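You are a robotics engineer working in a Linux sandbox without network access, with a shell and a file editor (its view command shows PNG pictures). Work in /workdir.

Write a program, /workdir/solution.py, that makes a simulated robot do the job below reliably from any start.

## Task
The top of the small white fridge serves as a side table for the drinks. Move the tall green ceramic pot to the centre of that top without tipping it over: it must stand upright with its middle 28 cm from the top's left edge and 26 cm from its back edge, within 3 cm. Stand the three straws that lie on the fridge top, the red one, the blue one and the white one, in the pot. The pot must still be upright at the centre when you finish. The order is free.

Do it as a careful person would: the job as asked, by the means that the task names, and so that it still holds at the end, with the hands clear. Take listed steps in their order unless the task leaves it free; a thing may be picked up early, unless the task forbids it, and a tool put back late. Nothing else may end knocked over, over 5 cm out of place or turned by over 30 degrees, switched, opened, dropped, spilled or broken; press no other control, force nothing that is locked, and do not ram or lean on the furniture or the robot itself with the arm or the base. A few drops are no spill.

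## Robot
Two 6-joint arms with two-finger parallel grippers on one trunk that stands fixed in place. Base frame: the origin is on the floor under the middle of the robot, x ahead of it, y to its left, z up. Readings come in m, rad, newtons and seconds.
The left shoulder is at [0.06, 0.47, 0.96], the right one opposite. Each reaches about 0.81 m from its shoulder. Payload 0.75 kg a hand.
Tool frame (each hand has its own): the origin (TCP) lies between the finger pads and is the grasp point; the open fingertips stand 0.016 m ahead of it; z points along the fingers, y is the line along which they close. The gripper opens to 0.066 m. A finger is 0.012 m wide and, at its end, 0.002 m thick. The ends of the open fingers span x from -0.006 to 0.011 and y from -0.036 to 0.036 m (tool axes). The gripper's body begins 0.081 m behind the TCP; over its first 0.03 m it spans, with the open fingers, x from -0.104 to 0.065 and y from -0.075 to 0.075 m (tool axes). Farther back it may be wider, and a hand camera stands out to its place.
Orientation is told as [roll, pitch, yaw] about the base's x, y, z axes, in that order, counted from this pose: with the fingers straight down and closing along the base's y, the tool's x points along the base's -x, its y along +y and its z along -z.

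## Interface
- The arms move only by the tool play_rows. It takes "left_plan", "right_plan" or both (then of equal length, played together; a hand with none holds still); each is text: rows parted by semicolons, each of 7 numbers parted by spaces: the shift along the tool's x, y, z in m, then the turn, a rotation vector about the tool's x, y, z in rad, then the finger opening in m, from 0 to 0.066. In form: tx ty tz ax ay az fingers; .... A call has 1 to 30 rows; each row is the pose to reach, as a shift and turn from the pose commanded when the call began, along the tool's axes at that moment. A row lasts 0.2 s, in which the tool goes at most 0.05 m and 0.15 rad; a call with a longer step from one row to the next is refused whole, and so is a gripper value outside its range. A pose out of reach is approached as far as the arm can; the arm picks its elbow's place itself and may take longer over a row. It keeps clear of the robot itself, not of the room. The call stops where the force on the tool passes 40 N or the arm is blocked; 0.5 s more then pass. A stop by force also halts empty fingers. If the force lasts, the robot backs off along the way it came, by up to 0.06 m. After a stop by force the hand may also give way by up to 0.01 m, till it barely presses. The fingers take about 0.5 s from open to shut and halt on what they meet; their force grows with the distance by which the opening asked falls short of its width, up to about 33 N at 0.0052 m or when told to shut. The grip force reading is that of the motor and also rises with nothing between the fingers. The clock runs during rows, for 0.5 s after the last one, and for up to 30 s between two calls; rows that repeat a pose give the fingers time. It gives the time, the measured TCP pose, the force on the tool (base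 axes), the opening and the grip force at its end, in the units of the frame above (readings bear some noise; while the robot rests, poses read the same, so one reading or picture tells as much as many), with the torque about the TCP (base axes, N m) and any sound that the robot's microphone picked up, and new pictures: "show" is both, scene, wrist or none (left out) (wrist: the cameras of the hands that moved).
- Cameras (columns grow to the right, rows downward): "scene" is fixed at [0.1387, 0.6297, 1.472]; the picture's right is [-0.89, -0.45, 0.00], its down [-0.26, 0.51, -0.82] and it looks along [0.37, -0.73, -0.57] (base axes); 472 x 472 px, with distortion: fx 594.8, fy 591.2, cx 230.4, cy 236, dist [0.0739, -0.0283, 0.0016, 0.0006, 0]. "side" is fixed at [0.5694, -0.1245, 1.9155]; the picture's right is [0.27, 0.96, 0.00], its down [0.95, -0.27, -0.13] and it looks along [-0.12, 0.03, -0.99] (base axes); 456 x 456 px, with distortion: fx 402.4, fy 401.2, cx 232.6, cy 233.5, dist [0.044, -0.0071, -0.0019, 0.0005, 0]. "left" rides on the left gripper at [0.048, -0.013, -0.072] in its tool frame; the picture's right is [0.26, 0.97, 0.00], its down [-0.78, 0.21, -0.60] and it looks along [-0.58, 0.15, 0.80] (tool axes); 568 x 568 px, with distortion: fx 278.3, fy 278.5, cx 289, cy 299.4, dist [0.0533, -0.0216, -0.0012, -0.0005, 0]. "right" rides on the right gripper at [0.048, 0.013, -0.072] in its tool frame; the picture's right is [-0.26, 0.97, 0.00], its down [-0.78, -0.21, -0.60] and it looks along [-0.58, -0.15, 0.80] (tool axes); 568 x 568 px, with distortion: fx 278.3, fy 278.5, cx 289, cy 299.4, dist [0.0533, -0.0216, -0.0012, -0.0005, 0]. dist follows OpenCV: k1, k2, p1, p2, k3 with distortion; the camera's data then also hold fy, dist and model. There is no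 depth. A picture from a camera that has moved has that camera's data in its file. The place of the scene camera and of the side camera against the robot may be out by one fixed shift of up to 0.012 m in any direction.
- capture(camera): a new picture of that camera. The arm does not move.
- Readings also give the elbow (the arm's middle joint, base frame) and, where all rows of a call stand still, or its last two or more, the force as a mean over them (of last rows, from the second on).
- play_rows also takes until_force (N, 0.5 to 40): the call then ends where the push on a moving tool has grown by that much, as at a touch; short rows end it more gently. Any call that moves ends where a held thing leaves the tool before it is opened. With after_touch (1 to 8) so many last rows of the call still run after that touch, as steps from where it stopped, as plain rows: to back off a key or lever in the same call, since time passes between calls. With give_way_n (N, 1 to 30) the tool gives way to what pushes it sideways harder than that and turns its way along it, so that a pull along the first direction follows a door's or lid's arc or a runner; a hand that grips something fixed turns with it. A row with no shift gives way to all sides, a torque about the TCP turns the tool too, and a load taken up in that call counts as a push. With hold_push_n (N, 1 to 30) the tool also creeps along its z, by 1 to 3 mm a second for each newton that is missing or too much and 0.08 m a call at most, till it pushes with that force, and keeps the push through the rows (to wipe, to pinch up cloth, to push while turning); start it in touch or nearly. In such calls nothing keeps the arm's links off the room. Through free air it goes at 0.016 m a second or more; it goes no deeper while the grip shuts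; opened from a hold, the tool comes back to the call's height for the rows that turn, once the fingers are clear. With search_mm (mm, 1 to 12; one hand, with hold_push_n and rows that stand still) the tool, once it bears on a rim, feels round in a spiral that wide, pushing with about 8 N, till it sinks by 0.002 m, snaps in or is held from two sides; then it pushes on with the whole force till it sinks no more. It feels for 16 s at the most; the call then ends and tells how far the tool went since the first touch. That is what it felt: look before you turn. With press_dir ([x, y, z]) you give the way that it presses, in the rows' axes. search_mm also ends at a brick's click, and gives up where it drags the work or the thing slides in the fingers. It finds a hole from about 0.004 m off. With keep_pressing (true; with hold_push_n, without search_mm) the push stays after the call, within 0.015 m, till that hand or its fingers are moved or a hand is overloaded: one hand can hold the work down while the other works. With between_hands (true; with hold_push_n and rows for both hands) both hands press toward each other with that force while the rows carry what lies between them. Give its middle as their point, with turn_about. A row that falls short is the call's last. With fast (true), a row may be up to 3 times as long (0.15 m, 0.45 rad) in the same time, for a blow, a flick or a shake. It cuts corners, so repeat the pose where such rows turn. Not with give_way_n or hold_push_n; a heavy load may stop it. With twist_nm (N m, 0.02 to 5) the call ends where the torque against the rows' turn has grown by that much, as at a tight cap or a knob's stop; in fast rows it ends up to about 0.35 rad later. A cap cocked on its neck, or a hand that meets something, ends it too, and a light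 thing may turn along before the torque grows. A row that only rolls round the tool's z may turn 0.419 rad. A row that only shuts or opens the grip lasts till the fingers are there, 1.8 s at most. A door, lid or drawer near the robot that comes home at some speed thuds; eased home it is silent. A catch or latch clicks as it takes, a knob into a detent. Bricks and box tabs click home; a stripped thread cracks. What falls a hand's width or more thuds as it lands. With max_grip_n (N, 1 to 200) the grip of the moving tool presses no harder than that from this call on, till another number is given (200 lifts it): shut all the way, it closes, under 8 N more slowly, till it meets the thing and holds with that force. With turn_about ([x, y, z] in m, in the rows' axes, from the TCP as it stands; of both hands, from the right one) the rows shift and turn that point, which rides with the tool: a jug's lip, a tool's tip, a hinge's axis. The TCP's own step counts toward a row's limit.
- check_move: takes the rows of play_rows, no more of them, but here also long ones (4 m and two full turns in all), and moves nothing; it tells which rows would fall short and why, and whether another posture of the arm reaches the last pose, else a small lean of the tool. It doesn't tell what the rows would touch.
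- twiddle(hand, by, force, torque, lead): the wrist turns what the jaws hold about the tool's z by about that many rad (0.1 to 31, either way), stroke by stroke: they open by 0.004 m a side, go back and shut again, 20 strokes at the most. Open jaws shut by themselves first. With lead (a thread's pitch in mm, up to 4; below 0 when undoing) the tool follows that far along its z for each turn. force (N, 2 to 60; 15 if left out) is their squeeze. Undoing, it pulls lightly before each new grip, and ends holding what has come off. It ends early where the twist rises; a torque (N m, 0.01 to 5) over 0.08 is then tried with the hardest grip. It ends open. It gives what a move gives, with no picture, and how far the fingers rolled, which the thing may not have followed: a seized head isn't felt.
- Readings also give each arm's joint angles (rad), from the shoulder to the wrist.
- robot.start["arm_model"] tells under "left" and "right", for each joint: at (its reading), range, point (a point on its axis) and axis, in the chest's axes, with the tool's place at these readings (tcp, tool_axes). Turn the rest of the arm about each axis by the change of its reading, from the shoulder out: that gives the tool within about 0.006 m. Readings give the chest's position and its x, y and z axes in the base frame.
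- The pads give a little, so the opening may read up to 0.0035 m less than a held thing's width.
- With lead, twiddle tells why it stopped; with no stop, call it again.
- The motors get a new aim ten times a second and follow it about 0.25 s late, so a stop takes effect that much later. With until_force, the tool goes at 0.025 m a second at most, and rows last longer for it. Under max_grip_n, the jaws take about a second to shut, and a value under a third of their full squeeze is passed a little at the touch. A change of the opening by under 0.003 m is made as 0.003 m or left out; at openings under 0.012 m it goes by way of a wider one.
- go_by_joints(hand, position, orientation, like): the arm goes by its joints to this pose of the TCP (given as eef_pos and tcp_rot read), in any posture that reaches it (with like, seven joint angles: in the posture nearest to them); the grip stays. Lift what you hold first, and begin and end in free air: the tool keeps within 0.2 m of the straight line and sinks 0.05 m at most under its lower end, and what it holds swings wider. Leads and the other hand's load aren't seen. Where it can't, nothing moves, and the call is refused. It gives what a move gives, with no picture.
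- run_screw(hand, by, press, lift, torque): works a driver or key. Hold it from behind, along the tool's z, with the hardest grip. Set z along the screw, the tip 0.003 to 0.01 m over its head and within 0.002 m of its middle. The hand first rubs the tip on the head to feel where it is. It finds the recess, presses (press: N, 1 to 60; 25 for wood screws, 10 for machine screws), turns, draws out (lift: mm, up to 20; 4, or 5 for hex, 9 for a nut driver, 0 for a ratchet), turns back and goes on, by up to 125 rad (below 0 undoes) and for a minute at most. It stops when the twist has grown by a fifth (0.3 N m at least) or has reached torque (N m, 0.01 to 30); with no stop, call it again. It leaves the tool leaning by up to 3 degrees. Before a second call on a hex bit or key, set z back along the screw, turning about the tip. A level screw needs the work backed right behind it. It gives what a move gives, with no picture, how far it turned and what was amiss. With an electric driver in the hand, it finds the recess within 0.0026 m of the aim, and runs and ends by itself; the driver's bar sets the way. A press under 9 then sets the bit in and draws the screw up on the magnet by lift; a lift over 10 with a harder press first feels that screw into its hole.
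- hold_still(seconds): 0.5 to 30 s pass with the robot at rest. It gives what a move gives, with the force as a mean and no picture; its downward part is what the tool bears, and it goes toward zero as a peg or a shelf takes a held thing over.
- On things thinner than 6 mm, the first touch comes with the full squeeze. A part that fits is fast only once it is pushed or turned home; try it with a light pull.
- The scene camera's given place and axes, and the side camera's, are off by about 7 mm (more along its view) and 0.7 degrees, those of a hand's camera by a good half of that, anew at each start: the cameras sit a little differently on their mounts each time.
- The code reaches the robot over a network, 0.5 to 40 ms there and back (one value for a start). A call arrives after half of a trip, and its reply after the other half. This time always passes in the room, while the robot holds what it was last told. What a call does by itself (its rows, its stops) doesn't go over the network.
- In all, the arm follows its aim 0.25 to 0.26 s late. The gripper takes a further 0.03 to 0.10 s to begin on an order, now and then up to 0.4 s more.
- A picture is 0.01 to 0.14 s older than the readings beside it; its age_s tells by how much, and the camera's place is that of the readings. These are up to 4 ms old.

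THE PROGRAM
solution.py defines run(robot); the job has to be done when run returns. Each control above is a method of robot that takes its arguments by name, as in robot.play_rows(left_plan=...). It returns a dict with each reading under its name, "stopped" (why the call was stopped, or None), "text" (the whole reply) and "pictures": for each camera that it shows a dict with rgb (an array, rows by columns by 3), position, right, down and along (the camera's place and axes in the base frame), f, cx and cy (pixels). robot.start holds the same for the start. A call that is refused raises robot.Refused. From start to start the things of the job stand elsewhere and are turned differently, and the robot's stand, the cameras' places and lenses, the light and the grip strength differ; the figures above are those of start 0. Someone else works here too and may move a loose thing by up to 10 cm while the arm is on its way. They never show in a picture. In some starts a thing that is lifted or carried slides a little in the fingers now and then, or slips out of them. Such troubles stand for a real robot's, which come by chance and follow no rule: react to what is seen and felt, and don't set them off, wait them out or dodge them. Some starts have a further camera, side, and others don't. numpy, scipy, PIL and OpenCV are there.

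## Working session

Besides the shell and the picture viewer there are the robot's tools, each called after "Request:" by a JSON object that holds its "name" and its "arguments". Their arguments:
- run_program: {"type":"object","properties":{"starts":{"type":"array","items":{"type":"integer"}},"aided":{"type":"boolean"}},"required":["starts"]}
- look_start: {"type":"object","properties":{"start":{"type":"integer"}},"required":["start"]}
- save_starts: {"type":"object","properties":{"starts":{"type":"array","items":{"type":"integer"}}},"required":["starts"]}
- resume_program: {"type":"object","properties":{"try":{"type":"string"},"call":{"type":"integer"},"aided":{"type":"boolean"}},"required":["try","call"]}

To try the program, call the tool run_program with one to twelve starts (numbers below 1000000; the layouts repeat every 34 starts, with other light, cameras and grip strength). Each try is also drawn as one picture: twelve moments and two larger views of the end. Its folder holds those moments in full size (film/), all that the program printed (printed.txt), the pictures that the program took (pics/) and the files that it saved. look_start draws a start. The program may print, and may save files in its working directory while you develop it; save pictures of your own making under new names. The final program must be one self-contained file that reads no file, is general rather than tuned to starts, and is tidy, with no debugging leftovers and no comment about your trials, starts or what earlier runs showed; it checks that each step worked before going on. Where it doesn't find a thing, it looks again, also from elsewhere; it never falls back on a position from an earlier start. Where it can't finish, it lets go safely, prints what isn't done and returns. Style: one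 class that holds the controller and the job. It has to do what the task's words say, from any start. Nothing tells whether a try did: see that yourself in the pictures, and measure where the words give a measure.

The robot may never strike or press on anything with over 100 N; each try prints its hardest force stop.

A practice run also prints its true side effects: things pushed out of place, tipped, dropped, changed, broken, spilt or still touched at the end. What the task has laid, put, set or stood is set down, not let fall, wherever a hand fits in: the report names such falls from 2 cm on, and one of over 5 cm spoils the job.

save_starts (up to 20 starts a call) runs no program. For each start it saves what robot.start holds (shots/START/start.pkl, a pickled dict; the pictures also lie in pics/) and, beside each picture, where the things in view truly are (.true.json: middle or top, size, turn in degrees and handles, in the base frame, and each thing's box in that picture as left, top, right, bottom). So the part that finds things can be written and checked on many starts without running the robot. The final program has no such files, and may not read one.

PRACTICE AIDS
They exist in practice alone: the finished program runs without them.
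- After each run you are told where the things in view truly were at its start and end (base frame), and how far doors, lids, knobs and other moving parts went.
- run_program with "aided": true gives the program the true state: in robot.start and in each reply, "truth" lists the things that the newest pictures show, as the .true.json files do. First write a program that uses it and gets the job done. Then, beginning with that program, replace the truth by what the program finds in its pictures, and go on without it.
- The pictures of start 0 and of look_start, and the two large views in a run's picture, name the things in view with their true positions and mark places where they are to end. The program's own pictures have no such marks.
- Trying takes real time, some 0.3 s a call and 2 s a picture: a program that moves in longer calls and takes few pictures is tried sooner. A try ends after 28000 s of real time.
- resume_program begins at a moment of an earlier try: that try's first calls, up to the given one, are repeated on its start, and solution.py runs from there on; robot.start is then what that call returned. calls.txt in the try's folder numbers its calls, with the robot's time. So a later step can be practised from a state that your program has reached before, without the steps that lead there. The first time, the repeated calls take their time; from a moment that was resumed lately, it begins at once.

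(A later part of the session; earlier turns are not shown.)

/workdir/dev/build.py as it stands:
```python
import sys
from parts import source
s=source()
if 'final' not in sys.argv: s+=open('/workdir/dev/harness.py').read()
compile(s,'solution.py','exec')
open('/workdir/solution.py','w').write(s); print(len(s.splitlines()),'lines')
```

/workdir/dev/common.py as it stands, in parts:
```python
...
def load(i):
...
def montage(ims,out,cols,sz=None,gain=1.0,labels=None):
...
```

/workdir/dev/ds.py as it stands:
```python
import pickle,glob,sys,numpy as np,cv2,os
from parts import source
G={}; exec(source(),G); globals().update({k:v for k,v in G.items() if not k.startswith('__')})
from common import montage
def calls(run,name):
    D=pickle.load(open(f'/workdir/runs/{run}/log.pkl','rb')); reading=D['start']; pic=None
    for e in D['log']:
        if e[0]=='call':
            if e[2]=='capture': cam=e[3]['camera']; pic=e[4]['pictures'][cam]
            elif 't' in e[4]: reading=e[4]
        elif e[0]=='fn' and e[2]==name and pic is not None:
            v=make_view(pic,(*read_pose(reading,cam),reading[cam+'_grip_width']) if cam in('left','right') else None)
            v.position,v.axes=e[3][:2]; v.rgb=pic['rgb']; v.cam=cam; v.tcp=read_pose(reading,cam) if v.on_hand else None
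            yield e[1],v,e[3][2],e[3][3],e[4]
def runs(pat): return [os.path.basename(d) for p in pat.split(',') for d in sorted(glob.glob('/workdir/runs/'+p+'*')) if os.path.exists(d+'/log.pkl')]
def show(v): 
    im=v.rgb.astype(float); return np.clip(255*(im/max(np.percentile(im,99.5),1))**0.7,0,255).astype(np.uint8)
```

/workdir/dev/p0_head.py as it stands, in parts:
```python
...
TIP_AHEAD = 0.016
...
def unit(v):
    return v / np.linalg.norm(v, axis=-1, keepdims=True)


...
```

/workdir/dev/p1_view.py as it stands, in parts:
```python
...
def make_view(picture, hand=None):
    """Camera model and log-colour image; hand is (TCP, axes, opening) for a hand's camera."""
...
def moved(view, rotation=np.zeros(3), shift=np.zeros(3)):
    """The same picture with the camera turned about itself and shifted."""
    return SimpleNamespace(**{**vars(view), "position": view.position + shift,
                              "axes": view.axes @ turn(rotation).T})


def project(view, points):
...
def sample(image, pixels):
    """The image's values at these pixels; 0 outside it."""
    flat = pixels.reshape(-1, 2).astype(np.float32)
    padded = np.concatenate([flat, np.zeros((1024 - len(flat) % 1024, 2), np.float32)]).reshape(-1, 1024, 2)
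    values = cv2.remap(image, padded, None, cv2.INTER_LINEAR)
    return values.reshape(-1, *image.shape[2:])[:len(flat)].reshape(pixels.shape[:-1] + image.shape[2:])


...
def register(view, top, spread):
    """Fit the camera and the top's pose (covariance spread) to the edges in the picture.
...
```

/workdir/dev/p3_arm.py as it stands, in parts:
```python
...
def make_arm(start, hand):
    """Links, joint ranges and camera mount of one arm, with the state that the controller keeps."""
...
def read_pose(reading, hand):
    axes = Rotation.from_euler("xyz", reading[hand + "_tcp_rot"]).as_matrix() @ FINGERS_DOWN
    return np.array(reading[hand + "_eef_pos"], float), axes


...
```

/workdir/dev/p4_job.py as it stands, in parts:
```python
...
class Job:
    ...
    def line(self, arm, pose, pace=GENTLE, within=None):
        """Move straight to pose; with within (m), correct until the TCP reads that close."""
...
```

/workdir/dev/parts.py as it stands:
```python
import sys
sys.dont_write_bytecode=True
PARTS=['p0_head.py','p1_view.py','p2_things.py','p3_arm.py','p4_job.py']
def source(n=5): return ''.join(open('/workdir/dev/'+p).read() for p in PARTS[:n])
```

View /workdir/dev/o1.png

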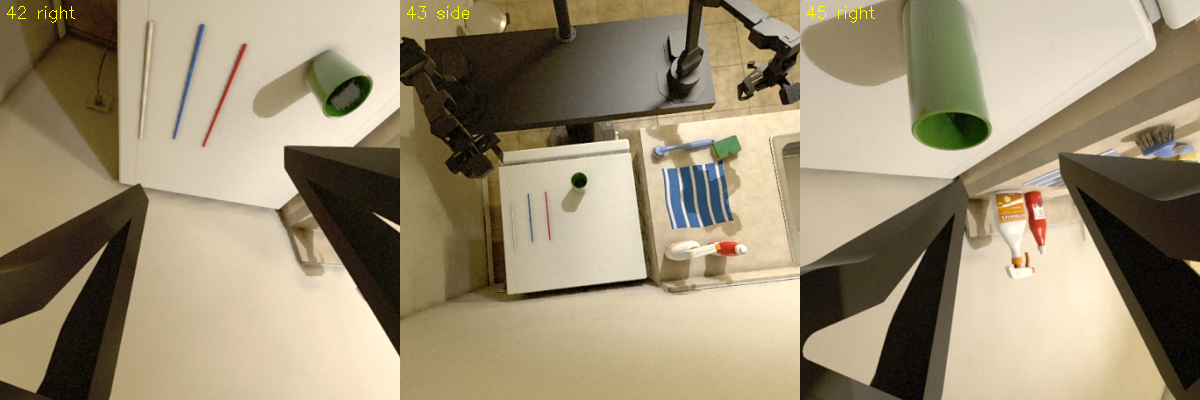

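View /workdir/dev/o.png

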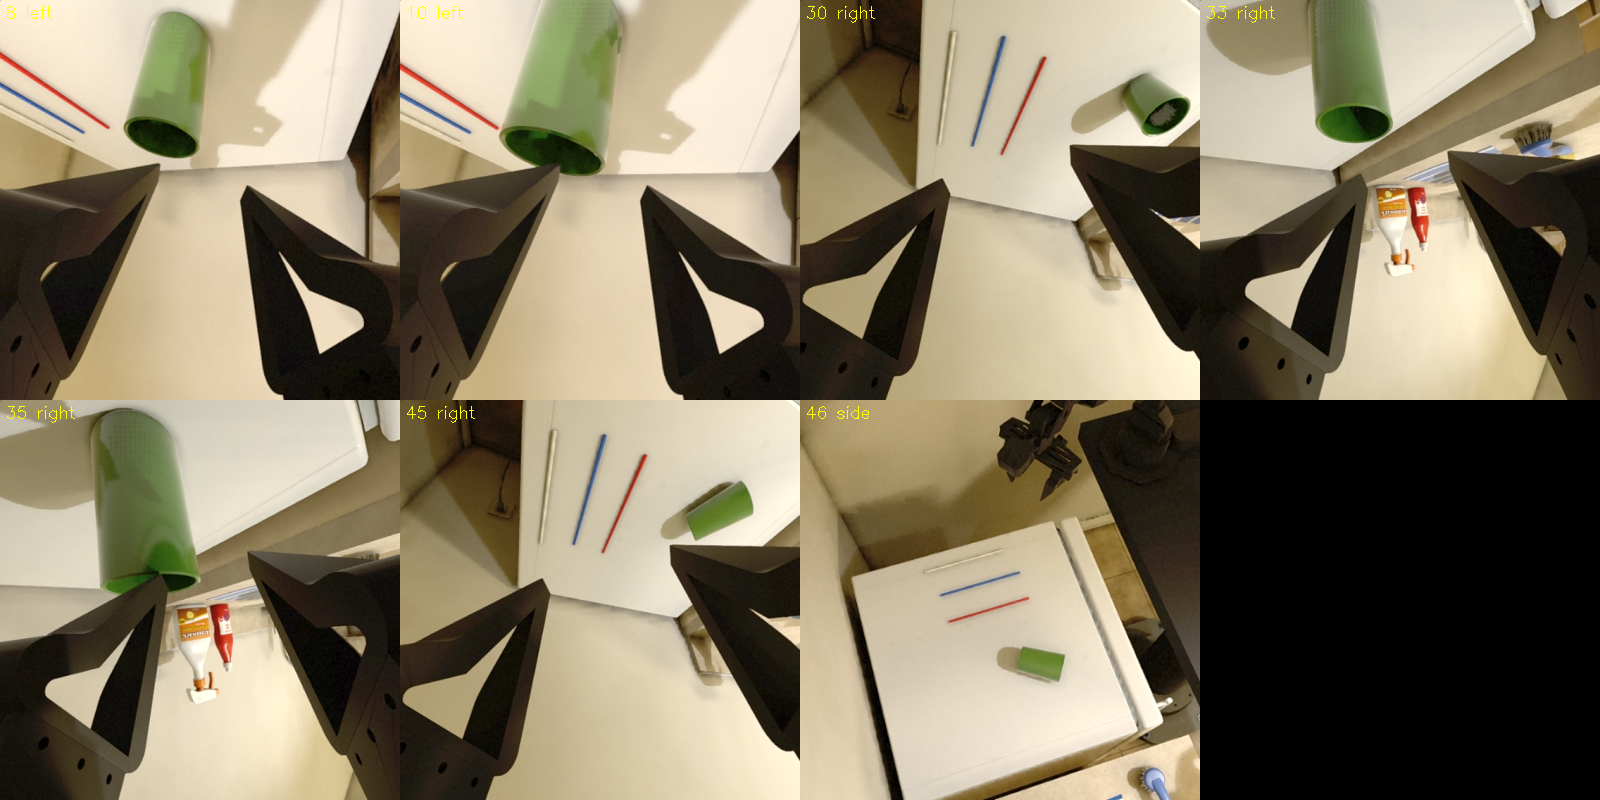

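```bash
cd /workdir/dev; cat > pg.py <<'E'
from ds import *
for r in runs(sys.argv[1]):
    D=pickle.load(open(f'/workdir/runs/{r}/log.pkl','rb')); L=D['log']
    cs={e[1]:e for e in L if e[0]=='call'}
    rims=[(e[1],e[3],e[4]) for e in L if e[0]=='fn' and e[2]=='find_rim' and len(e[3][2])>1 and e[4] is not None]
    for (n0,a0,o0),(n1,a1,o1) in zip(rims,rims[1:]):
        if n1-n0>5 or cs[n1][3]['camera']!=cs[n0][3]['camera'] or np.linalg.norm(a1[0]-o1)>.16: continue
        h=cs[n1][3]['camera']; k=n1+1
        while k in cs and h+'_plan' in cs[k][3] and float(cs[k][3][h+'_plan'].split()[-1])>.01: k+=1
        if k not in cs or h+'_plan' not in cs[k][3]: continue
        R=cs[k-1][4]; p,ax=read_pose(R,h); R0=cs[n1+1][4]; p0,_=read_pose(R0,h); pc,_=read_pose(cs[k][4],h)
        rad=unit(ax[:,2]*[1,1,0]); 
        print('%-8s %s tilt %.0f survey-cam %s n=%d dz first %.1f last %.1f closed %.1f Fz %.0f/%.0f/%.0f grip %.1f'%(r[1:3]+'_'+r[9:],h[0],np.degrees(np.arccos(-ax[2,2])),np.round((o1-a0[2][1])*1e3),k-1-n1,(p0-o1)[2]*1e3,(p-o1)[2]*1e3,(pc-o1)[2]*1e3,R0[h+'_force'][2],R[h+'_force'][2],cs[k][4][h+'_force'][2],cs[k][4][h+'_grip_width']*1e3))
E
python3 -B pg.py 019,020,021,022; ls ../runs/022_start28 ../runs/022_start28/film
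```

```text
19_0     r tilt 36 survey-cam [ 1. -0. -9.] n=1 dz first 0.3 last 0.3 closed -2.5 Fz 2/2/1 grip 5.9
19_12    r tilt 20 survey-cam [-3. -2. 10.] n=1 dz first -4.7 last -4.7 closed -6.0 Fz 7/7/1 grip 3.8
19_3     r tilt 38 survey-cam [-7. -6.  0.] n=1 dz first -0.6 last -0.6 closed -0.5 Fz 0/0/1 grip 4.0
19_5     l tilt 24 survey-cam [ 1. 13.  6.] n=1 dz first -5.1 last -5.1 closed -4.3 Fz -3/-3/0 grip 3.7
19_5     r tilt 34 survey-cam [-2.  2.  4.] n=1 dz first -1.1 last -1.1 closed 0.4 Fz -0/-0/2 grip 5.3
20_10    r tilt 38 survey-cam [ 2. -1. -6.] n=1 dz first -0.5 last -0.5 closed 0.4 Fz -5/-5/-0 grip 6.0
20_11    r tilt 36 survey-cam [-12.   3.   6.] n=1 dz first -1.1 last -1.1 closed -0.6 Fz -1/-1/1 grip 3.7
20_13    r tilt 44 survey-cam [  8. -19.   2.] n=1 dz first 1.8 last 1.8 closed 1.5 Fz -4/-4/-0 grip 4.7
20_13    r tilt 36 survey-cam [ -0. -18.   3.] n=1 dz first -1.5 last -1.5 closed -0.1 Fz -0/-0/2 grip 4.7
20_14    l tilt 20 survey-cam [-5.  2.  1.] n=1 dz first -5.2 last -5.2 closed -6.0 Fz 5/5/7 grip 4.1
20_14    r tilt 38 survey-cam [-3.  0.  1.] n=1 dz first -1.8 last -1.8 closed -1.2 Fz 0/0/-0 grip 4.3
20_15    l tilt 18 survey-cam [ 0. -8. -2.] n=1 dz first -5.1 last -5.1 closed -6.9 Fz 7/7/5 grip 3.8
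20_15    r tilt 47 survey-cam [-1. -5. -1.] n=1 dz first 3.0 last 3.0 closed 2.9 Fz 4/4/2 grip 6.3
20_6     r tilt 36 survey-cam [-2. -6. -5.] n=1 dz first -0.1 last -0.1 closed -1.0 Fz 2/2/0 grip 5.7
20_7     l tilt 22 survey-cam [ 1. -8. -1.] n=1 dz first -3.8 last -3.8 closed -3.4 Fz -3/-3/-0 grip 3.6
20_7     r tilt 38 survey-cam [  2. -10.  -8.] n=1 dz first -0.9 last -0.9 closed -0.4 Fz -1/-1/-1 grip 5.5
20_8     l tilt 18 survey-cam [ 6. -2.  1.] n=1 dz first -4.9 last -4.9 closed -6.5 Fz 6/6/3 grip 3.8
20_8     r tilt 36 survey-cam [-2. -5. -0.] n=1 dz first 0.1 last 0.1 closed -0.1 Fz 1/1/2 grip 4.3
21_10    r tilt 48 survey-cam [ 9. -5. -6.] n=1 dz first 1.1 last 1.1 closed 2.3 Fz -2/-2/3 grip 7.5
21_12    r tilt 32 survey-cam [-4. -2.  7.] n=1 dz first -2.0 last -2.0 closed -1.5 Fz -1/-1/2 grip 3.8
21_15    l tilt 30 survey-cam [  1. -12.  -2.] n=1 dz first -0.4 last -0.4 closed -0.4 Fz -1/-1/0 grip 4.9
21_15    r tilt 46 survey-cam [-0. -5. -1.] n=1 dz first 2.9 last 2.9 closed 2.4 Fz 4/4/4 grip 6.3
21_17    r tilt 38 survey-cam [ 5. -6. -1.] n=1 dz first -1.8 last -1.8 closed -1.6 Fz -1/-1/0 grip 5.9
21_18    l tilt 32 survey-cam [-5.  2.  5.] n=1 dz first -2.8 last -2.8 closed -1.6 Fz -1/-1/4 grip 4.2
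21_18    r tilt 46 survey-cam [  8.  -7. -11.] n=1 dz first 4.4 last 4.4 closed 4.0 Fz 2/2/4 grip 7.6
21_19    l tilt 32 survey-cam [-3.  4.  2.] n=1 dz first -1.9 last -1.9 closed -1.0 Fz -1/-1/3 grip 3.7
21_19    r tilt 46 survey-cam [ 4. -4. -1.] n=1 dz first 0.9 last 0.9 closed 1.9 Fz 0/0/-0 grip 5.9
21_19    r tilt 48 survey-cam [ 3. -5. -0.] n=1 dz first -0.2 last -0.2 closed 0.7 Fz -3/-3/2 grip 5.9
21_19    r tilt 48 survey-cam [ 2. -5.  0.] n=1 dz first 0.4 last 0.4 closed 0.5 Fz -3/-3/2 grip 5.9
21_20    r tilt 43 survey-cam [ -1. -14.  -5.] n=4 dz first 8.3 last 7.4 closed -0.3 Fz 5/24/18 grip 5.8
21_21    r tilt 40 survey-cam [ 0. -9.  3.] n=1 dz first 0.3 last 0.3 closed 1.6 Fz 0/0/3 grip 4.0
21_22    l tilt 30 survey-cam [-7. -8. 11.] n=1 dz first -1.8 last -1.8 closed -0.1 Fz -1/-1/2 grip 4.0
21_22    r tilt 46 survey-cam [-1. -8.  0.] n=1 dz first 0.8 last 0.8 closed 1.9 Fz 1/1/-0 grip 5.0
21_23    l tilt 30 survey-cam [ 7. -3. -4.] n=1 dz first -2.9 last -2.9 closed -2.2 Fz -1/-1/1 grip 4.3
21_23    r tilt 46 survey-cam [  6. -16.  -4.] n=1 dz first 0.6 last 0.6 closed 1.8 Fz 0/0/0 grip 6.3
21_6     r tilt 49 survey-cam [ 4. -6. -8.] n=1 dz first 3.7 last 3.7 closed 4.2 Fz 1/1/4 grip 6.9
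21_6     r tilt 48 survey-cam [ 2. -7. -6.] n=1 dz first 3.4 last 3.4 closed 4.3 Fz -0/-0/0 grip 6.0
21_6     r tilt 49 survey-cam [ 1. -8. -6.] n=3 dz first 5.8 last 3.6 closed 0.6 Fz 1/11/10 grip 6.6
21_7     l tilt 34 survey-cam [-2. -7. -1.] n=1 dz first -1.7 last -1.7 closed -1.9 Fz -1/-1/-0 grip 4.6
21_7     r tilt 47 survey-cam [  6. -12.  -7.] n=1 dz first 1.5 last 1.5 closed 1.3 Fz 0/0/2 grip 6.7
21_7     r tilt 48 survey-cam [  5. -11. -10.] n=1 dz first 2.5 last 2.5 closed 2.9 Fz -1/-1/3 grip 8.4
22_24    l tilt 44 survey-cam [10.  1.  5.] n=1 dz first -2.7 last -2.7 closed -1.9 Fz -3/-3/0 grip 6.3
22_24    r tilt 48 survey-cam [  5. -10.  -5.] n=4 dz first 6.0 last 5.1 closed 1.5 Fz 4/12/16 grip 7.3
22_25    r tilt 46 survey-cam [ 1. -4. -4.] n=2 dz first 4.8 last 4.5 closed 2.9 Fz 1/4/9 grip 6.7
22_26    r tilt 48 survey-cam [-5.  0.  1.] n=1 dz first 2.3 last 2.3 closed 2.9 Fz -1/-1/-0 grip 4.6
22_27    l tilt 30 survey-cam [ 7. -1. -3.] n=1 dz first -4.3 last -4.3 closed -4.0 Fz 0/0/1 grip 4.8
22_27    r tilt 48 survey-cam [  4. -15.  -8.] n=4 dz first 13.8 last 13.3 closed -32.8 Fz 8/27/0 grip 0.0
22_28    l tilt 44 survey-cam [ 3. -2. -1.] n=1 dz first -1.3 last -1.3 closed -1.1 Fz -3/-3/1 grip 5.4
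22_28    r tilt 50 survey-cam [  7. -15. -14.] n=4 dz first 19.0 last 18.6 closed -39.7 Fz 8/30/3 grip 0.0
22_28    r tilt 46 survey-cam [-18.  -5. -39.] n=2 dz first 0.8 last -0.0 closed -0.0 Fz 3/0/3 grip 0.0
22_28    r tilt 46 survey-cam [-21. -11. -37.] n=1 dz first 1.7 last 1.7 closed 2.1 Fz 2/2/3 grip 0.0
22_28    r tilt 46 survey-cam [-22.  -9. -36.] n=1 dz first 0.5 last 0.5 closed 0.5 Fz 2/2/2 grip 0.0
22_28    r tilt 47 survey-cam [-19.  -4. -38.] n=2 dz first 1.3 last 2.5 closed 1.6 Fz 2/6/5 grip 0.0
22_29    r tilt 48 survey-cam [ 8.  7. -6.] n=1 dz first 2.6 last 2.6 closed 3.2 Fz -3/-3/-0 grip 7.0
22_29    l tilt 32 survey-cam [-1. 10.  6.] n=2 dz first 2.2 last -0.2 closed -0.9 Fz 1/5/6 grip 3.8
22_29    r tilt 46 survey-cam [ 6.  8. -5.] n=1 dz first 1.9 last 1.9 closed 3.5 Fz 2/2/0 grip 6.7
22_30    r tilt 48 survey-cam [ 6. -8.  3.] n=1 dz first -0.7 last -0.7 closed -0.2 Fz -2/-2/-0 grip 5.8
22_31    r tilt 38 survey-cam [-0.  3.  1.] n=1 dz first -1.9 last -1.9 closed 0.0 Fz -1/-1/6 grip 5.7
22_31    r tilt 34 survey-cam [-1.  3.  1.] n=2 dz first -0.7 last -2.8 closed -2.5 Fz -0/-2/0 grip 5.1
22_33    l tilt 32 survey-cam [-11.  -4.  -5.] n=1 dz first -3.5 last -3.5 closed -3.3 Fz -1/-1/1 grip 4.8
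22_33    r tilt 46 survey-cam [-3. -0. 11.] n=1 dz first 1.2 last 1.2 closed 1.1 Fz 1/1/0 grip 3.8
22_34    r tilt 48 survey-cam [-2.  1. -6.] n=1 dz first 3.5 last 3.5 closed 2.8 Fz 0/0/0 grip 5.1
22_35    r tilt 42 survey-cam [1. 2. 0.] n=1 dz first -0.8 last -0.8 closed 0.0 Fz 2/2/5 grip 6.0
../runs/022_start28:
calls.txt
film
film.png
log.pkl
pics
printed.txt
solution.py
trace.txt

../runs/022_start28/film:
00_0s.png
01_12s.png
02_40s.png
03_59s.png
04_72s.png
05_98s.png
06_115s.png
07_145s.png
08_164s.png
09_193s.png
10_239s.png
11_282s.png
```

```bash
cd /workdir/dev; cat > v8.py <<'E'
from ds import *
ims=[];lab=[]
for r in ('022_start26','022_start31'):
    D=pickle.load(open(f'/workdir/runs/{r}/log.pkl','rb')); rd={}; R=D['start']
    for e in D['log']:
        if e[0]=='call':
            if 't' in e[4] and 'right_eef_pos' in e[4]: R=e[4]
            rd[e[1]]=R
    k=0
    for n,v,a,kw,out in calls(r,'find_upright'):
        k+=1
        if k>2: break
        p,ax=read_pose(rd[n],'right')
        # rectify onto the tool's x-z plane
        z,x=np.meshgrid(np.arange(-.12,.04,.00025),np.arange(-.08,.08,.00025))
        pts=p+x[...,None]*ax[:,0]+z[...,None]*ax[:,2]
        im=np.ascontiguousarray(sample(show(v),project(v,pts)))
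        for zz in np.arange(-.12,.04,.02): cv2.line(im,(int((zz+.12)*4000),0),(int((zz+.12)*4000),640),(0,255,255) if abs(zz)>1e-6 else (255,0,0),1)
        for xx in np.arange(-.08,.08,.02): cv2.line(im,(0,int((xx+.08)*4000)),(640,int((xx+.08)*4000)),(0,255,255) if abs(xx)>1e-6 else (255,0,0),1)
        ims.append(im); lab.append(f'{r} {n} {np.round(unit(p-v.position)@ax,2)}')
montage(ims,'o.png',4,400,labels=lab)
E
python3 -B v8.py; cd ../runs; for s in 019_start5 020_start6 020_start13 021_start15 021_start17 021_start18 021_start20 022_start27 022_start32; do python3 - $s <<'E'
import sys,re,numpy as np
t=open(sys.argv[1]+'/trace.txt').read().splitlines()
i=next((k for k,l in enumerate(t) if "pot isn't where" in l),None)
if i:
    f=lambda l:np.array(eval(re.search(r'pot (\[.*?\])',l).group(1)))
    a=f([l for l in t[:i] if 'find_pot' in l][-1]); b=f([l for l in t[i:] if 'find_pot' in l][0]); print(sys.argv[1],a[:2],b[:2],np.round(b-a,3)[:2],'top y',re.search(r'top \[(.*?)\]',[l for l in t if 'find_pot' in l][0]).group(1))
E
done
```

```text
019_start5 [ 0.4563 -0.0031] [ 0.4098 -0.0725] [-0.046 -0.069] top y 0.5982,-0.066,0.847,0.0004
020_start6 [0.4487 0.0529] [ 0.4075 -0.0014] [-0.041 -0.054] top y 0.5977,-0.0604,0.8523,0.0046
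020_start13 [ 0.6139 -0.0572] [ 0.5614 -0.0994] [-0.052 -0.042] top y 0.5999,-0.0565,0.8487,0.0029
021_start15 [0.5091 0.2396] [0.4648 0.2096] [-0.044 -0.03 ] top y 0.5993,-0.007,0.8501,-0.0031
021_start17 [0.429  0.0728] [0.4328 0.0176] [ 0.004 -0.055] top y 0.5978,-0.1188,0.8497,-0.0018
021_start18 [0.5886 0.1216] [0.5341 0.0927] [-0.054 -0.029] top y 0.6019,-0.0582,0.8514,0.0016
021_start20 [0.4909 0.005 ] [ 0.4526 -0.08  ] [-0.038 -0.085] top y 0.598,-0.0559,0.8544,0.0006
022_start27 [0.4483 0.0918] [0.5202 0.1067] [0.072 0.015] top y 0.5965,-0.0595,0.849,-0.0073
022_start32 [0.612  0.0462] [0.6486 0.0069] [ 0.037 -0.039] top y 0.5962,-0.0617,0.8497,-0.0032
```

View /workdir/dev/o.png

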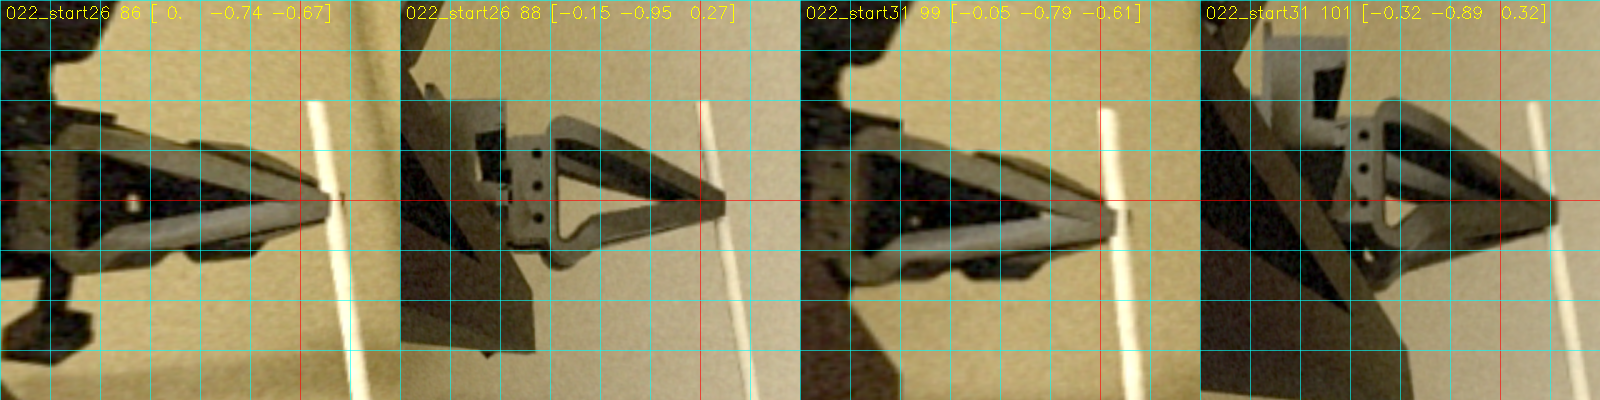

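```bash
cd /workdir/dev; cat > pr.py <<'E'
from ds import *
import multiprocessing as mp
def one(r):
    out=[]
    for n,v,a,kw,o in calls(r,'find_rim'):
        if len(a)<2 or o is None or np.linalg.norm(o-v.position)>.24 or not v.on_hand: continue
        fit=register(v,a[0],1e-10*np.eye(4))
        s='%s #%d %s d%.0f '%(r[1:3]+'_'+r[9:],n,v.cam[0],np.linalg.norm(o-v.position)*1e3)
        if fit:
            w=fit[0]; C=w.axes.T@v.axes; ax=C@v.tcp[1]
            s+='tilt %.0f%+.1f roll %+.1f'%(np.degrees(np.arccos(-v.tcp[1][2,2])),np.degrees(np.arccos(-ax[2,2])-np.arccos(-v.tcp[1][2,2])),np.degrees(ax[2,1]-v.tcp[1][2,1]))
        else: s+='None'
        out.append(s)
    return out
with mp.Pool(2) as p:
    for o in p.imap(one,runs(sys.argv[1])):
        print(' | '.join(x if i==0 else x.split(' ',2)[2] for i,x in enumerate(o[:4])))
E
python3 -B pr.py 021,022
cat > fs.py <<'E'
from ds import *
X=[]
for r in runs('019,020,021,022'):
    D=pickle.load(open(f'/workdir/runs/{r}/log.pkl','rb'))
    arms={h:make_arm(D['start'],h) for h in('left','right')}
    for e in D['log']:
        if e[0]=='call' and e[2]=='play_rows':
            h='left' if 'left_plan' in e[3] else 'right'; a=arms[h]; p,ax=read_pose(e[4],h)
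            X.append((a.upper+a.fore-np.linalg.norm(p-a.hand*ax[:,2]-a.shoulder),np.linalg.norm(e[4][h+'_force']),bool(e[4]['stopped'])))
X=np.array(X); print(a.upper,a.fore,a.hand,np.degrees(a.crank),a.limits)
for lo,hi in zip((0,15,20,25,30,35,40,50,60,80),(15,20,25,30,35,40,50,60,80,120)):
    m=(X[:,0]*1e3>=lo)&(X[:,0]*1e3<hi)
    if m.any(): print(lo,hi,m.sum(),np.round(np.percentile(X[m,1],[50,90,100])),X[m,2].sum())
E
python3 -B fs.py
```

```text
21_10 #6 r d191 tilt 49+0.9 roll -1.1 | r d135 None
21_12 #8 r d176 tilt 31-0.2 roll +0.7 | r d128 tilt 32+0.1 roll -0.2
21_15 #7 l d180 tilt 29+0.7 roll -1.7 | l d128 tilt 30+0.7 roll -1.7 | l d183 tilt 30+0.7 roll -1.9 | l d124 tilt 30+0.8 roll -1.5
21_17 #8 r d189 tilt 43+0.8 roll -5.6 | r d140 tilt 42+1.0 roll -5.4 | r d193 tilt 38+0.6 roll -5.2 | r d128 tilt 38+0.9 roll -5.6
21_18 #8 l d169 tilt 35+0.0 roll +3.3 | l d133 tilt 36-0.1 roll +3.2 | l d171 tilt 32-0.1 roll +2.9 | l d123 tilt 32-0.1 roll +2.9
21_19 #7 l d170 None | l d122 tilt 32+0.9 roll +0.8 | r d185 tilt 46+0.5 roll -0.4 | r d135 tilt 46+0.5 roll -0.5
21_20 #7 r d182 tilt 48+1.0 roll +1.4 | r d186 tilt 42+1.0 roll +1.2 | r d131 tilt 42+1.0 roll +1.1
21_21 #7 r d179 tilt 40+0.4 roll +3.1 | r d129 tilt 40+0.5 roll +3.0
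21_22 #7 l d167 tilt 28-1.2 roll +3.7 | l d120 tilt 30-1.6 roll +3.8 | r d180 tilt 46-0.3 roll +1.4 | r d133 tilt 46+0.4 roll +1.5
21_23 #8 l d184 tilt 30+1.1 roll -1.0 | l d126 tilt 30+1.5 roll -0.6 | r d182 tilt 46+0.5 roll -3.4 | r d133 tilt 46+0.4 roll -3.4
21_6 #7 r d188 tilt 48+1.0 roll +0.6 | r d133 tilt 48+1.4 roll +0.5 | r d188 tilt 49+0.7 roll +0.5 | r d133 tilt 48+0.8 roll +0.4
21_7 #8 l d175 tilt 33+0.2 roll -0.3 | l d125 tilt 34+0.2 roll -0.4 | r d185 tilt 46+1.0 roll -3.2 | r d132 tilt 46+1.1 roll -3.2
22_24 #9 l d179 tilt 44-1.4 roll +3.2 | l d126 tilt 44-1.8 roll +3.0 | r d185 tilt 48+1.2 roll -0.7 | r d131 tilt 48+1.3 roll -0.7
22_25 #7 r d181 tilt 46-0.3 roll +1.8 | r d131 tilt 46+0.0 roll +1.8
22_26 #8 r d182 tilt 48+0.2 roll +1.9 | r d131 tilt 48-0.1 roll +1.9
22_27 #6 r d183 tilt 48+2.6 roll -1.9 | l d176 tilt 29+1.2 roll -2.3 | l d127 tilt 30+1.2 roll -2.3 | r d184 tilt 46+2.5 roll -2.0
22_28 #8 l d177 tilt 43+0.7 roll +0.5 | l d129 tilt 44+0.7 roll +0.4 | r d187 tilt 48+1.9 roll -3.4 | r d135 tilt 48+1.9 roll -3.3
22_29 #7 r d193 tilt 48+1.2 roll +2.0 | r d137 tilt 48+1.2 roll +1.8 | l d167 tilt 32-0.8 roll +0.9 | l d122 tilt 31-1.0 roll +1.1
22_30 #11 r d185 tilt 48-0.9 roll -2.4 | r d132 tilt 48-1.0 roll -2.4
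22_31 #7 r d184 tilt 38-0.3 roll +0.9 | r d129 None | r d185 tilt 34-0.2 roll +1.0 | r d128 tilt 34-0.1 roll +1.0

22_33 #7 l d178 None | l d121 tilt 31+1.1 roll -3.4 | r d179 tilt 46-1.4 roll -1.1 | r d135 tilt 46-1.6 roll -1.1
22_34 #8 r d190 tilt 48+2.4 roll +2.3 | r d129 tilt 48+2.3 roll +2.3
22_35 #7 r d186 tilt 42-0.3 roll -3.9 | r d134 tilt 42-0.2 roll -4.0
0.3058946387238587 0.2999914165438738 0.1997084625147367 11.221917157475852 [[-3.05433 -1.81514  0.03491 -3.05433 -1.8326  -3.05433]
 [ 3.05433  1.22173  3.10669  3.05433  2.19911  3.05433]]
0 15 2 [13. 16. 17.] 0.0
15 20 18 [20. 35. 39.] 1.0
20 25 45 [23. 33. 40.] 1.0
25 30 169 [24. 34. 39.] 0.0
30 35 232 [17. 33. 39.] 0.0
35 40 118 [22. 33. 37.] 0.0
40 50 277 [12. 26. 34.] 0.0
50 60 382 [19. 27. 35.] 0.0
60 80 2317 [10. 22. 32.] 0.0
80 120 3439 [ 7. 18. 35.] 0.0
```

```bash
cd /workdir; sed -n 34,42p runs/022_start28/calls.txt | cut -c1-200; cat > solution.py <<'E'
def run(robot):
    for c in ("right","scene","side"): robot.capture(camera=c)
E
```

```text
34 46.9 s play_rows
35 47.0 s capture
36 48.4 s play_rows
37 49.3 s play_rows
38 50.2 s play_rows
39 51.1 s play_rows
40 52.1 s play_rows
41 53.0 s play_rows
42 55.1 s play_rows
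```

Request:
{"name": "resume_program", "arguments": {"try": "022_start28", "call": 36}}

```text
start 28: the program ran to its end; ended at 48 s after 3 calls; force stops 0; side effects: straw cup is still touched; picture: runs/023_start28/film.png
truly, at the start (base frame, m): straw cup middle [0.599, 0.052, 0.898], turned -59.0 degrees; fridge top top [0.6, -0.06, 0.85], turned -90.0 degrees; straw middle [0.578, -0.15, 0.853], turned -90.0 degrees; straw cup top [0.599, 0.052, 0.859], turned -59.0 degrees; straw middle [0.578, -0.22, 0.853], turned -90.0 degrees; straw middle [0.598, -0.29, 0.853], turned -90.0 degrees; sponge middle [0.402, 0.571, 0.926]; dish brush middle [0.38, 0.41, 0.93], turned -85.0 degrees; dish cloth middle [0.572, 0.438, 0.911], its own corners [[0.444, 0.556, 0.913], [0.452, 0.319, 0.911], [0.692, 0.325, 0.911], [0.684, 0.562, 0.911]], 100% lying open
truly, at the end (base frame, m): straw cup middle [0.483, 0.055, 0.898], turned -74.0 degrees; fridge top top [0.6, -0.06, 0.85], turned -90.0 degrees; straw middle [0.578, -0.15, 0.853], turned -90.0 degrees; straw cup top [0.483, 0.055, 0.859], turned -74.0 degrees; straw middle [0.578, -0.22, 0.853], turned -90.0 degrees; straw middle [0.598, -0.29, 0.853], turned -90.0 degrees; sponge middle [0.402, 0.571, 0.926]; dish brush middle [0.38, 0.41, 0.93], turned -85.0 degrees; dish cloth middle [0.572, 0.438, 0.911], its own corners [[0.444, 0.556, 0.913], [0.452, 0.319, 0.911], [0.692, 0.325, 0.911], [0.684, 0.562, 0.911]], 100% lying open; spray bottle middle [0.77, 0.34, 1.045], turned -80.0 degrees
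truly, parts that move: spray bottle trigger turns from 0 (shut) to 20 (open) degrees: -0 at the start, -0 to -0 on the way, -0 at the end
```

```bash
cd /workdir/dev; ls ../runs/023_start28/pics ../runs/023_start28/film; python3 - <<'E'
from common import *
import glob
fs=sorted(glob.glob('../runs/023_start28/pics/*.png'))[-3:]
ims=[cv2.imread(f)[...,::-1] for f in fs]
montage(ims,'o.png',3,520,labels=[f[-14:] for f in fs])
E
```

```text
../runs/023_start28/film:
00_0s.png
01_6s.png
02_12s.png
03_12s.png
04_17s.png
05_26s.png
06_31s.png
07_40s.png
08_47s.png
09_47s.png
10_48s.png
11_48s.png

../runs/023_start28/pics:
045_right.json
045_right.png
046_scene.json
046_scene.png
047_side.json
047_side.png
```

View /workdir/dev/o.png

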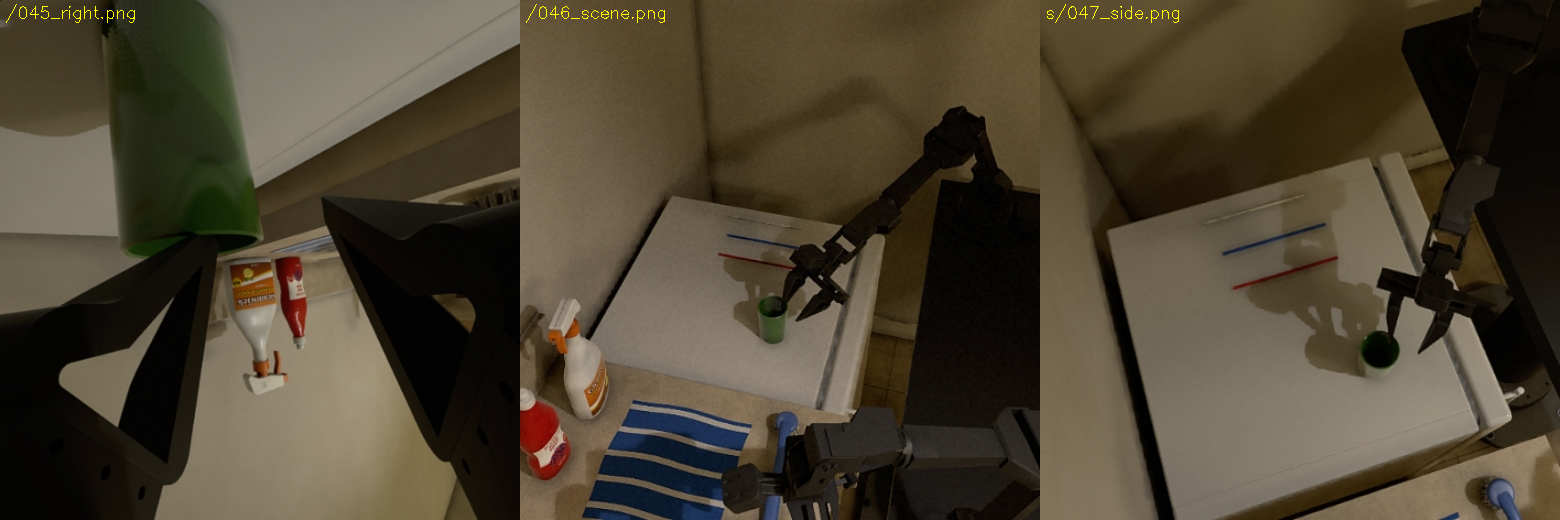

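```bash
cd /workdir/dev; python3 -B build.py; cat > v9.py <<'E'
from ds import *
ims=[];lab=[]
for r in ('022_start27','022_start28','022_start26','022_start33','021_start6','021_start12'):
    for n,v,a,kw,out in calls(r,'find_rim'):
        if v.cam!='right': continue
        D=pickle.load(open(f'/workdir/runs/{r}/log.pkl','rb')); P=[e for e in D['log'] if e[0]=='call' and e[1]==n][0][4]['pictures']['right']
        v=make_view(P,(*v.tcp,.066)); v.rgb=P['rgb']; 
        R=[e for e in D['log'] if e[0]=='call' and e[1]<n and 'right_eef_pos' in e[4]][-1][4]; p,ax=read_pose(R,'right')
        for s in(-1,1):
            pts=np.array([(.006,s*.033,.016),(-.006,s*.033,.016),(.006,s*.035,.016),(.0108,s*.033,0),(-.0108,s*.033,0)])
            px=project(v,p+pts@ax.T); c=px[0].round().astype(int)
            im=cv2.resize(show(v)[c[1]-30:c[1]+40,c[0]-35:c[0]+35],None,fx=4,fy=4,interpolation=cv2.INTER_CUBIC)
            for q,col in zip(px,((255,0,0),(0,255,0),(0,0,255),(255,255,0),(0,255,255))): cv2.circle(im,tuple(((q-c+[35,30]+.5)*4).astype(int).tolist()),3,col,-1)
            ims.append(im);lab.append(r[4:])
        break
montage(ims,'o.png',6,240,labels=lab)
E
python3 -B v9.py
```

```text
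1116 lines
```

View /workdir/dev/o.png

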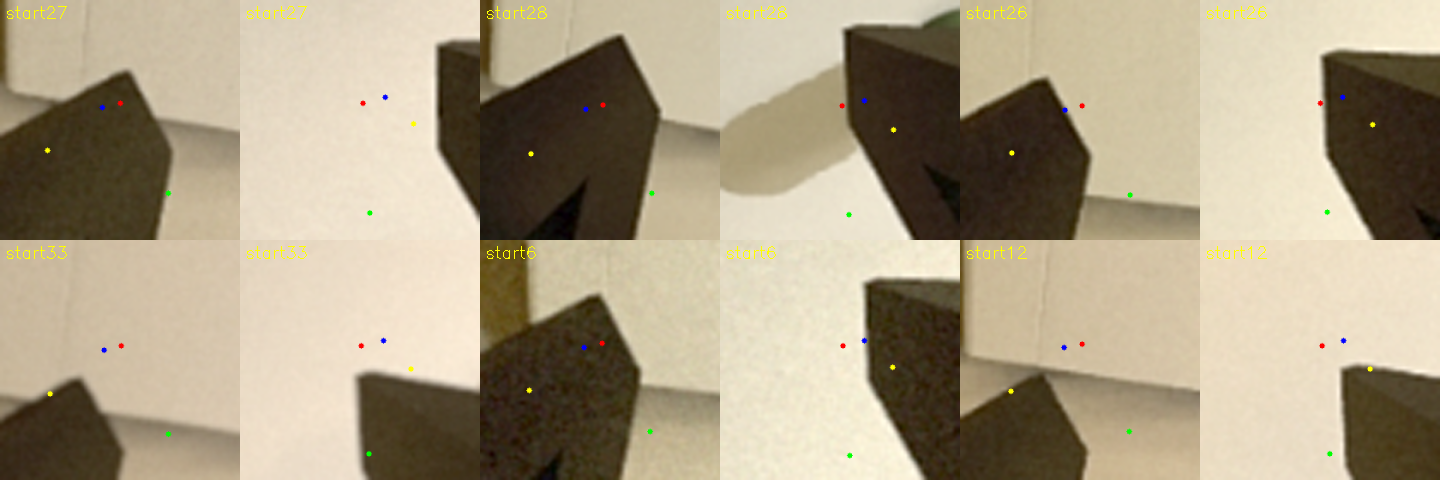

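```bash
cd /workdir/dev; cat > ft.py <<'E'
from ds import *
def handviews(r,cams=('left','right')):
    D=pickle.load(open(f'/workdir/runs/{r}/log.pkl','rb')); R=D['start']
    for c in cams: yield 0,c,R['pictures'][c],R
    for e in D['log']:
        if e[0]!='call': continue
        if e[2]=='capture':
            if e[3]['camera'] in cams: yield e[1],e[3]['camera'],e[4]['pictures'][e[3]['camera']],R
        elif 'right_eef_pos' in e[4]: R=e[4]
def fit(view,hand,shape,full=False):
    tcp,axes,opening=hand; tips=[];found=[];sc=[]
    grid=np.arange(-30,30.1,1.0); shifts=np.stack(np.meshgrid(grid,grid),-1).reshape(-1,1,2)
    for side in(-1,1):
        (a,b,c,w)=shape
        corners=tcp+(np.array([(w+a,b,-.004),(w,0,TIP_AHEAD),(-w,0,TIP_AHEAD),(-w-c,0,-.004)])+[0,opening/2,0])*[1,side,1]@axes.T
        px=project(view,corners); score=0
        for p,q in zip(px,px[1:]):
            n=side*unit(q-p)[::-1]*[-1,1]
            pts=np.linspace(p,q,12)[1:-1]+shifts
            score=score+np.tanh((sample(view.grey,pts+1.5*n)-sample(view.grey,pts-1.5*n))/1.5).mean(1)/3
        best=np.argmax(score); sc.append(score[best]); tips.append(corners[1:3]); found.append(px[1:3]+shifts[best])
    res=least_squares(lambda s:(project(moved(view,shift=axes@s),np.array(tips))-found).ravel(),np.zeros(3),x_scale=.01)
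    return res.x,np.abs(res.fun).max(),min(sc),np.mean(sc)
if __name__=='__main__':
    V=[]
    for r in runs('022')[:8]:
        for n,c,P,R in handviews(r,('right',)):
            if n>0:
                hand=(*read_pose(R,c),R[c+'_grip_width']); V.append((make_view(P,hand),hand)); break
    from scipy.optimize import minimize
    f=lambda s:-np.mean([fit(v,h,np.array(s)*1e-3)[3] for v,h in V])
    for a in(4,6,8):
        print(a,[(b,round(f((a,b,6,6)),3)) for b in(2,4,6,8,10)])
    print([(c,round(f((6,6,c,6)),3)) for c in(3,4,5,6,7,8)])
    print([(w,round(f((6,6,6,w)),3)) for w in(5,5.5,6,6.5)])
E
python3 -B ft.py
```

```text
4 [(2, np.float32(-0.477)), (4, np.float32(-0.479)), (6, np.float32(-0.486)), (8, np.float32(-0.497)), (10, np.float32(-0.505))]
6 [(2, np.float32(-0.496)), (4, np.float32(-0.499)), (6, np.float32(-0.488)), (8, np.float32(-0.463)), (10, np.float32(-0.436))]
8 [(2, np.float32(-0.461)), (4, np.float32(-0.429)), (6, np.float32(-0.408)), (8, np.float32(-0.396)), (10, np.float32(-0.39))]
[(3, np.float32(-0.6)), (4, np.float32(-0.547)), (5, np.float32(-0.509)), (6, np.float32(-0.488)), (7, np.float32(-0.478)), (8, np.float32(-0.472))]
[(5, np.float32(-0.614)), (5.5, np.float32(-0.548)), (6, np.float32(-0.488)), (6.5, np.float32(-0.455))]
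```

```bash
cd /workdir/dev; cat > ft2.py <<'E'
from ft import *
from scipy.optimize import minimize
V=[]
for r in runs('022')[:8]:
    for n,c,P,R in handviews(r,('right',)):
        if n>0:
            hand=(*read_pose(R,c),R[c+'_grip_width']); V.append((make_view(P,hand),hand)); break
f=lambda s:-np.mean([fit(v,h,np.array(s)*1e-3)[3] for v,h in V])
x0=np.array([5.,5,3,5])
r=minimize(f,x0,method='Nelder-Mead',options=dict(initial_simplex=np.vstack([x0,x0+np.eye(4)]),maxfev=120,xatol=.05)); print(r.x,r.fun)
for v,h in V: o=fit(v,h,r.x*1e-3); print(np.round(o[0]*1e3,1),np.round(o[1:],2))
E
python3 -B ft2.py
```

```text
[6.29031305 5.13752078 2.98305722 5.23641641] -0.6836913824081421
[-7.8 -2.  -0.2] [2.81 0.64 0.65]
[-6.9 -0.3 -3.6] [1.56 0.66 0.68]
[-7.   0.3  2.6] [3.36 0.71 0.74]
[-7.3 -5.4  4.8] [4.07 0.62 0.67]
[-5.6 -2.3 -7.2] [2.17 0.61 0.69]
[ 0.2  2.4 -8.2] [1.2  0.62 0.65]
[-1.2 -0.4  2.6] [1.31 0.71 0.72]
[-5.1 -1.3 -2.6] [1.62 0.63 0.68]
```

```bash
cd /workdir/dev; cat > ft3.py <<'E'
from ft import *
import multiprocessing as mp
sh=np.array([6.3,5.1,3,5.25])*1e-3
def one(r):
    out=[];cnt={}
    for n,c,P,R in handviews(r):
        o=R[c+'_grip_width']
        if o<.04: continue
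        k=(c,round(o*200)); cnt[k]=cnt.get(k,0)+1
        if cnt[k]>3: continue
        hand=(*read_pose(R,c),o); f=fit(make_view(P,hand),hand,sh); out.append((r,n,c,o,*f))
    return out
with mp.Pool(2) as p: A=sum(p.map(one,runs('020,021,022')),[])
pickle.dump(A,open('ft.pkl','wb'))
for c in('left','right'):
    for lo,hi in((.04,.05),(.05,.06),(.06,.07)):
        X=np.array([a[4] for a in A if a[2]==c and lo<a[3]<hi and a[6]>.4 and a[5]<6])*1e3; N=len([a for a in A if a[2]==c and lo<a[3]<hi])
        if len(X): print(c,lo,len(X),N,np.round(X.mean(0),1),np.round(X.std(0),1))
for r in runs('022')[2:6]:
    for a in A:
        if a[0]==r: print(r,a[1],a[2][0],round(a[3]*1e3),np.round(a[4]*1e3,1),np.round(a[5:7],2))
E
python3 -B ft3.py
```

```text
left 0.04 15 33 [-0.8  1.9  0.4] [2.3 3.3 3.4]
left 0.06 62 96 [-2.5  1.1  1.2] [2.7 2.7 3.2]
right 0.04 26 79 [-4.5  0.2  0.8] [2.9 2.5 4.6]
right 0.05 62 63 [-3.8  0.7 -0.6] [3.4 1.8 4.7]
right 0.06 73 96 [-4.4  0.1 -0.8] [2.8 2.9 4.5]
022_start26 0 l 66 [-8.8  3.3  1.2] [3.6  0.52]
022_start26 0 r 66 [  2.1  -5.4 -20.2] [4.95 0.28]
022_start26 4 r 66 [-7.   0.3  2.6] [3.37 0.71]
022_start26 8 r 45 [-8.3  0.2  3.1] [3.5  0.38]
022_start26 10 r 45 [-7.3  0.3  2.9] [3.01 0.45]
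022_start26 30 r 66 [-6.8  0.2  3.3] [2.89 0.7 ]
022_start26 37 r 55 [-8.3 -1.2  2.9] [4.11 0.47]
022_start26 39 r 55 [-7.5 -1.   2.1] [4.13 0.51]
022_start26 86 l 66 [-8.8  2.4 -0.5] [3.2 0.5]
022_start26 88 l 66 [-8.5  3.3 -0.2] [2.72 0.39]
022_start26 114 r 55 [-7.8 -0.9  2.6] [4.14 0.52]
022_start27 0 l 66 [ 1.1 -3.8 -1.2] [0.62 0.23]
022_start27 0 r 66 [-7.4 -5.8  4.8] [4.53 0.44]
022_start27 3 r 66 [-7.3 -5.4  4.8] [4.07 0.63]
022_start27 6 r 45 [-8.2 -5.4  3.4] [3.95 0.46]
022_start27 8 r 45 [-7.7 -5.3  3.8] [3.95 0.37]
022_start27 12 r 66 [-7.4 -5.8  4.6] [4.06 0.61]
022_start27 15 l 45 [ 0.8 -3.2 -0.3] [0.47 0.44]
022_start27 17 l 45 [ 0.  -0.8  7.9] [9.65 0.2 ]
022_start27 45 r 45 [-12.1  -3.   14.8] [8.98 0.36]
022_start27 62 l 66 [ 0.7 -3.7 -1.4] [0.93 0.38]
022_start27 72 l 66 [ 1.1 -4.1 -0.9] [1.07 0.37]
022_start28 0 l 66 [ 0.4  0.1 -0.3] [0.7  0.33]
022_start28 0 r 66 [-5.3 -3.1 -6.6] [2.12 0.67]
022_start28 3 r 66 [-5.6 -2.3 -7.2] [2.17 0.61]
022_start28 8 l 45 [-0.2  0.   0.3] [1.02 0.49]
022_start28 10 l 45 [-6.6  5.7 16.5] [7.67 0.25]
022_start28 30 r 66 [-5.5 -2.8 -6.8] [1.64 0.75]
022_start28 33 r 45 [-6.4 -2.1 -7. ] [1.92 0.39]
022_start28 35 r 45 [-11.3  -0.5   5.5] [6.94 0.23]
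022_start28 49 l 66 [-0.1  0.2 -0.5] [1.07 0.52]
022_start28 59 l 66 [ 0.3 -0.3 -0. ] [1.21 0.43]
022_start28 63 r 45 [-11.3  -0.9   5.5] [6.94 0.36]
022_start29 0 l 66 [-3.9  0.9  1.2] [2.1  0.55]
022_start29 0 r 66 [  5.5   1.3 -16. ] [5.84 0.29]
022_start29 3 r 66 [ 0.2  2.4 -8.2] [1.2  0.62]
022_start29 7 r 45 [-0.6  2.5 -7.8] [1.   0.43]
022_start29 9 r 45 [-1.6  2.4 -7.2] [1.12 0.34]
022_start29 31 r 66 [-0.1  2.6 -8.4] [1.11 0.64]
022_start29 35 l 45 [-3.4  0.9  1.8] [2.45 0.59]
022_start29 39 l 45 [-1.   2.8 12. ] [20.31  0.2 ]
022_start29 62 r 45 [-0.9  2.4 -8.1] [0.93 0.35]
022_start29 90 r 55 [ 0.   1.7 -8.6] [1.38 0.44]
022_start29 92 r 55 [ 0.4  1.6 -9.2] [1.59 0.44]
022_start29 136 l 66 [-3.6  0.1  0.7] [2.62 0.53]
022_start29 138 l 66 [-3.7  0.6  0.4] [2.6  0.45]
022_start29 166 r 54 [-0.4  1.4 -8.1] [1.62 0.45]
```

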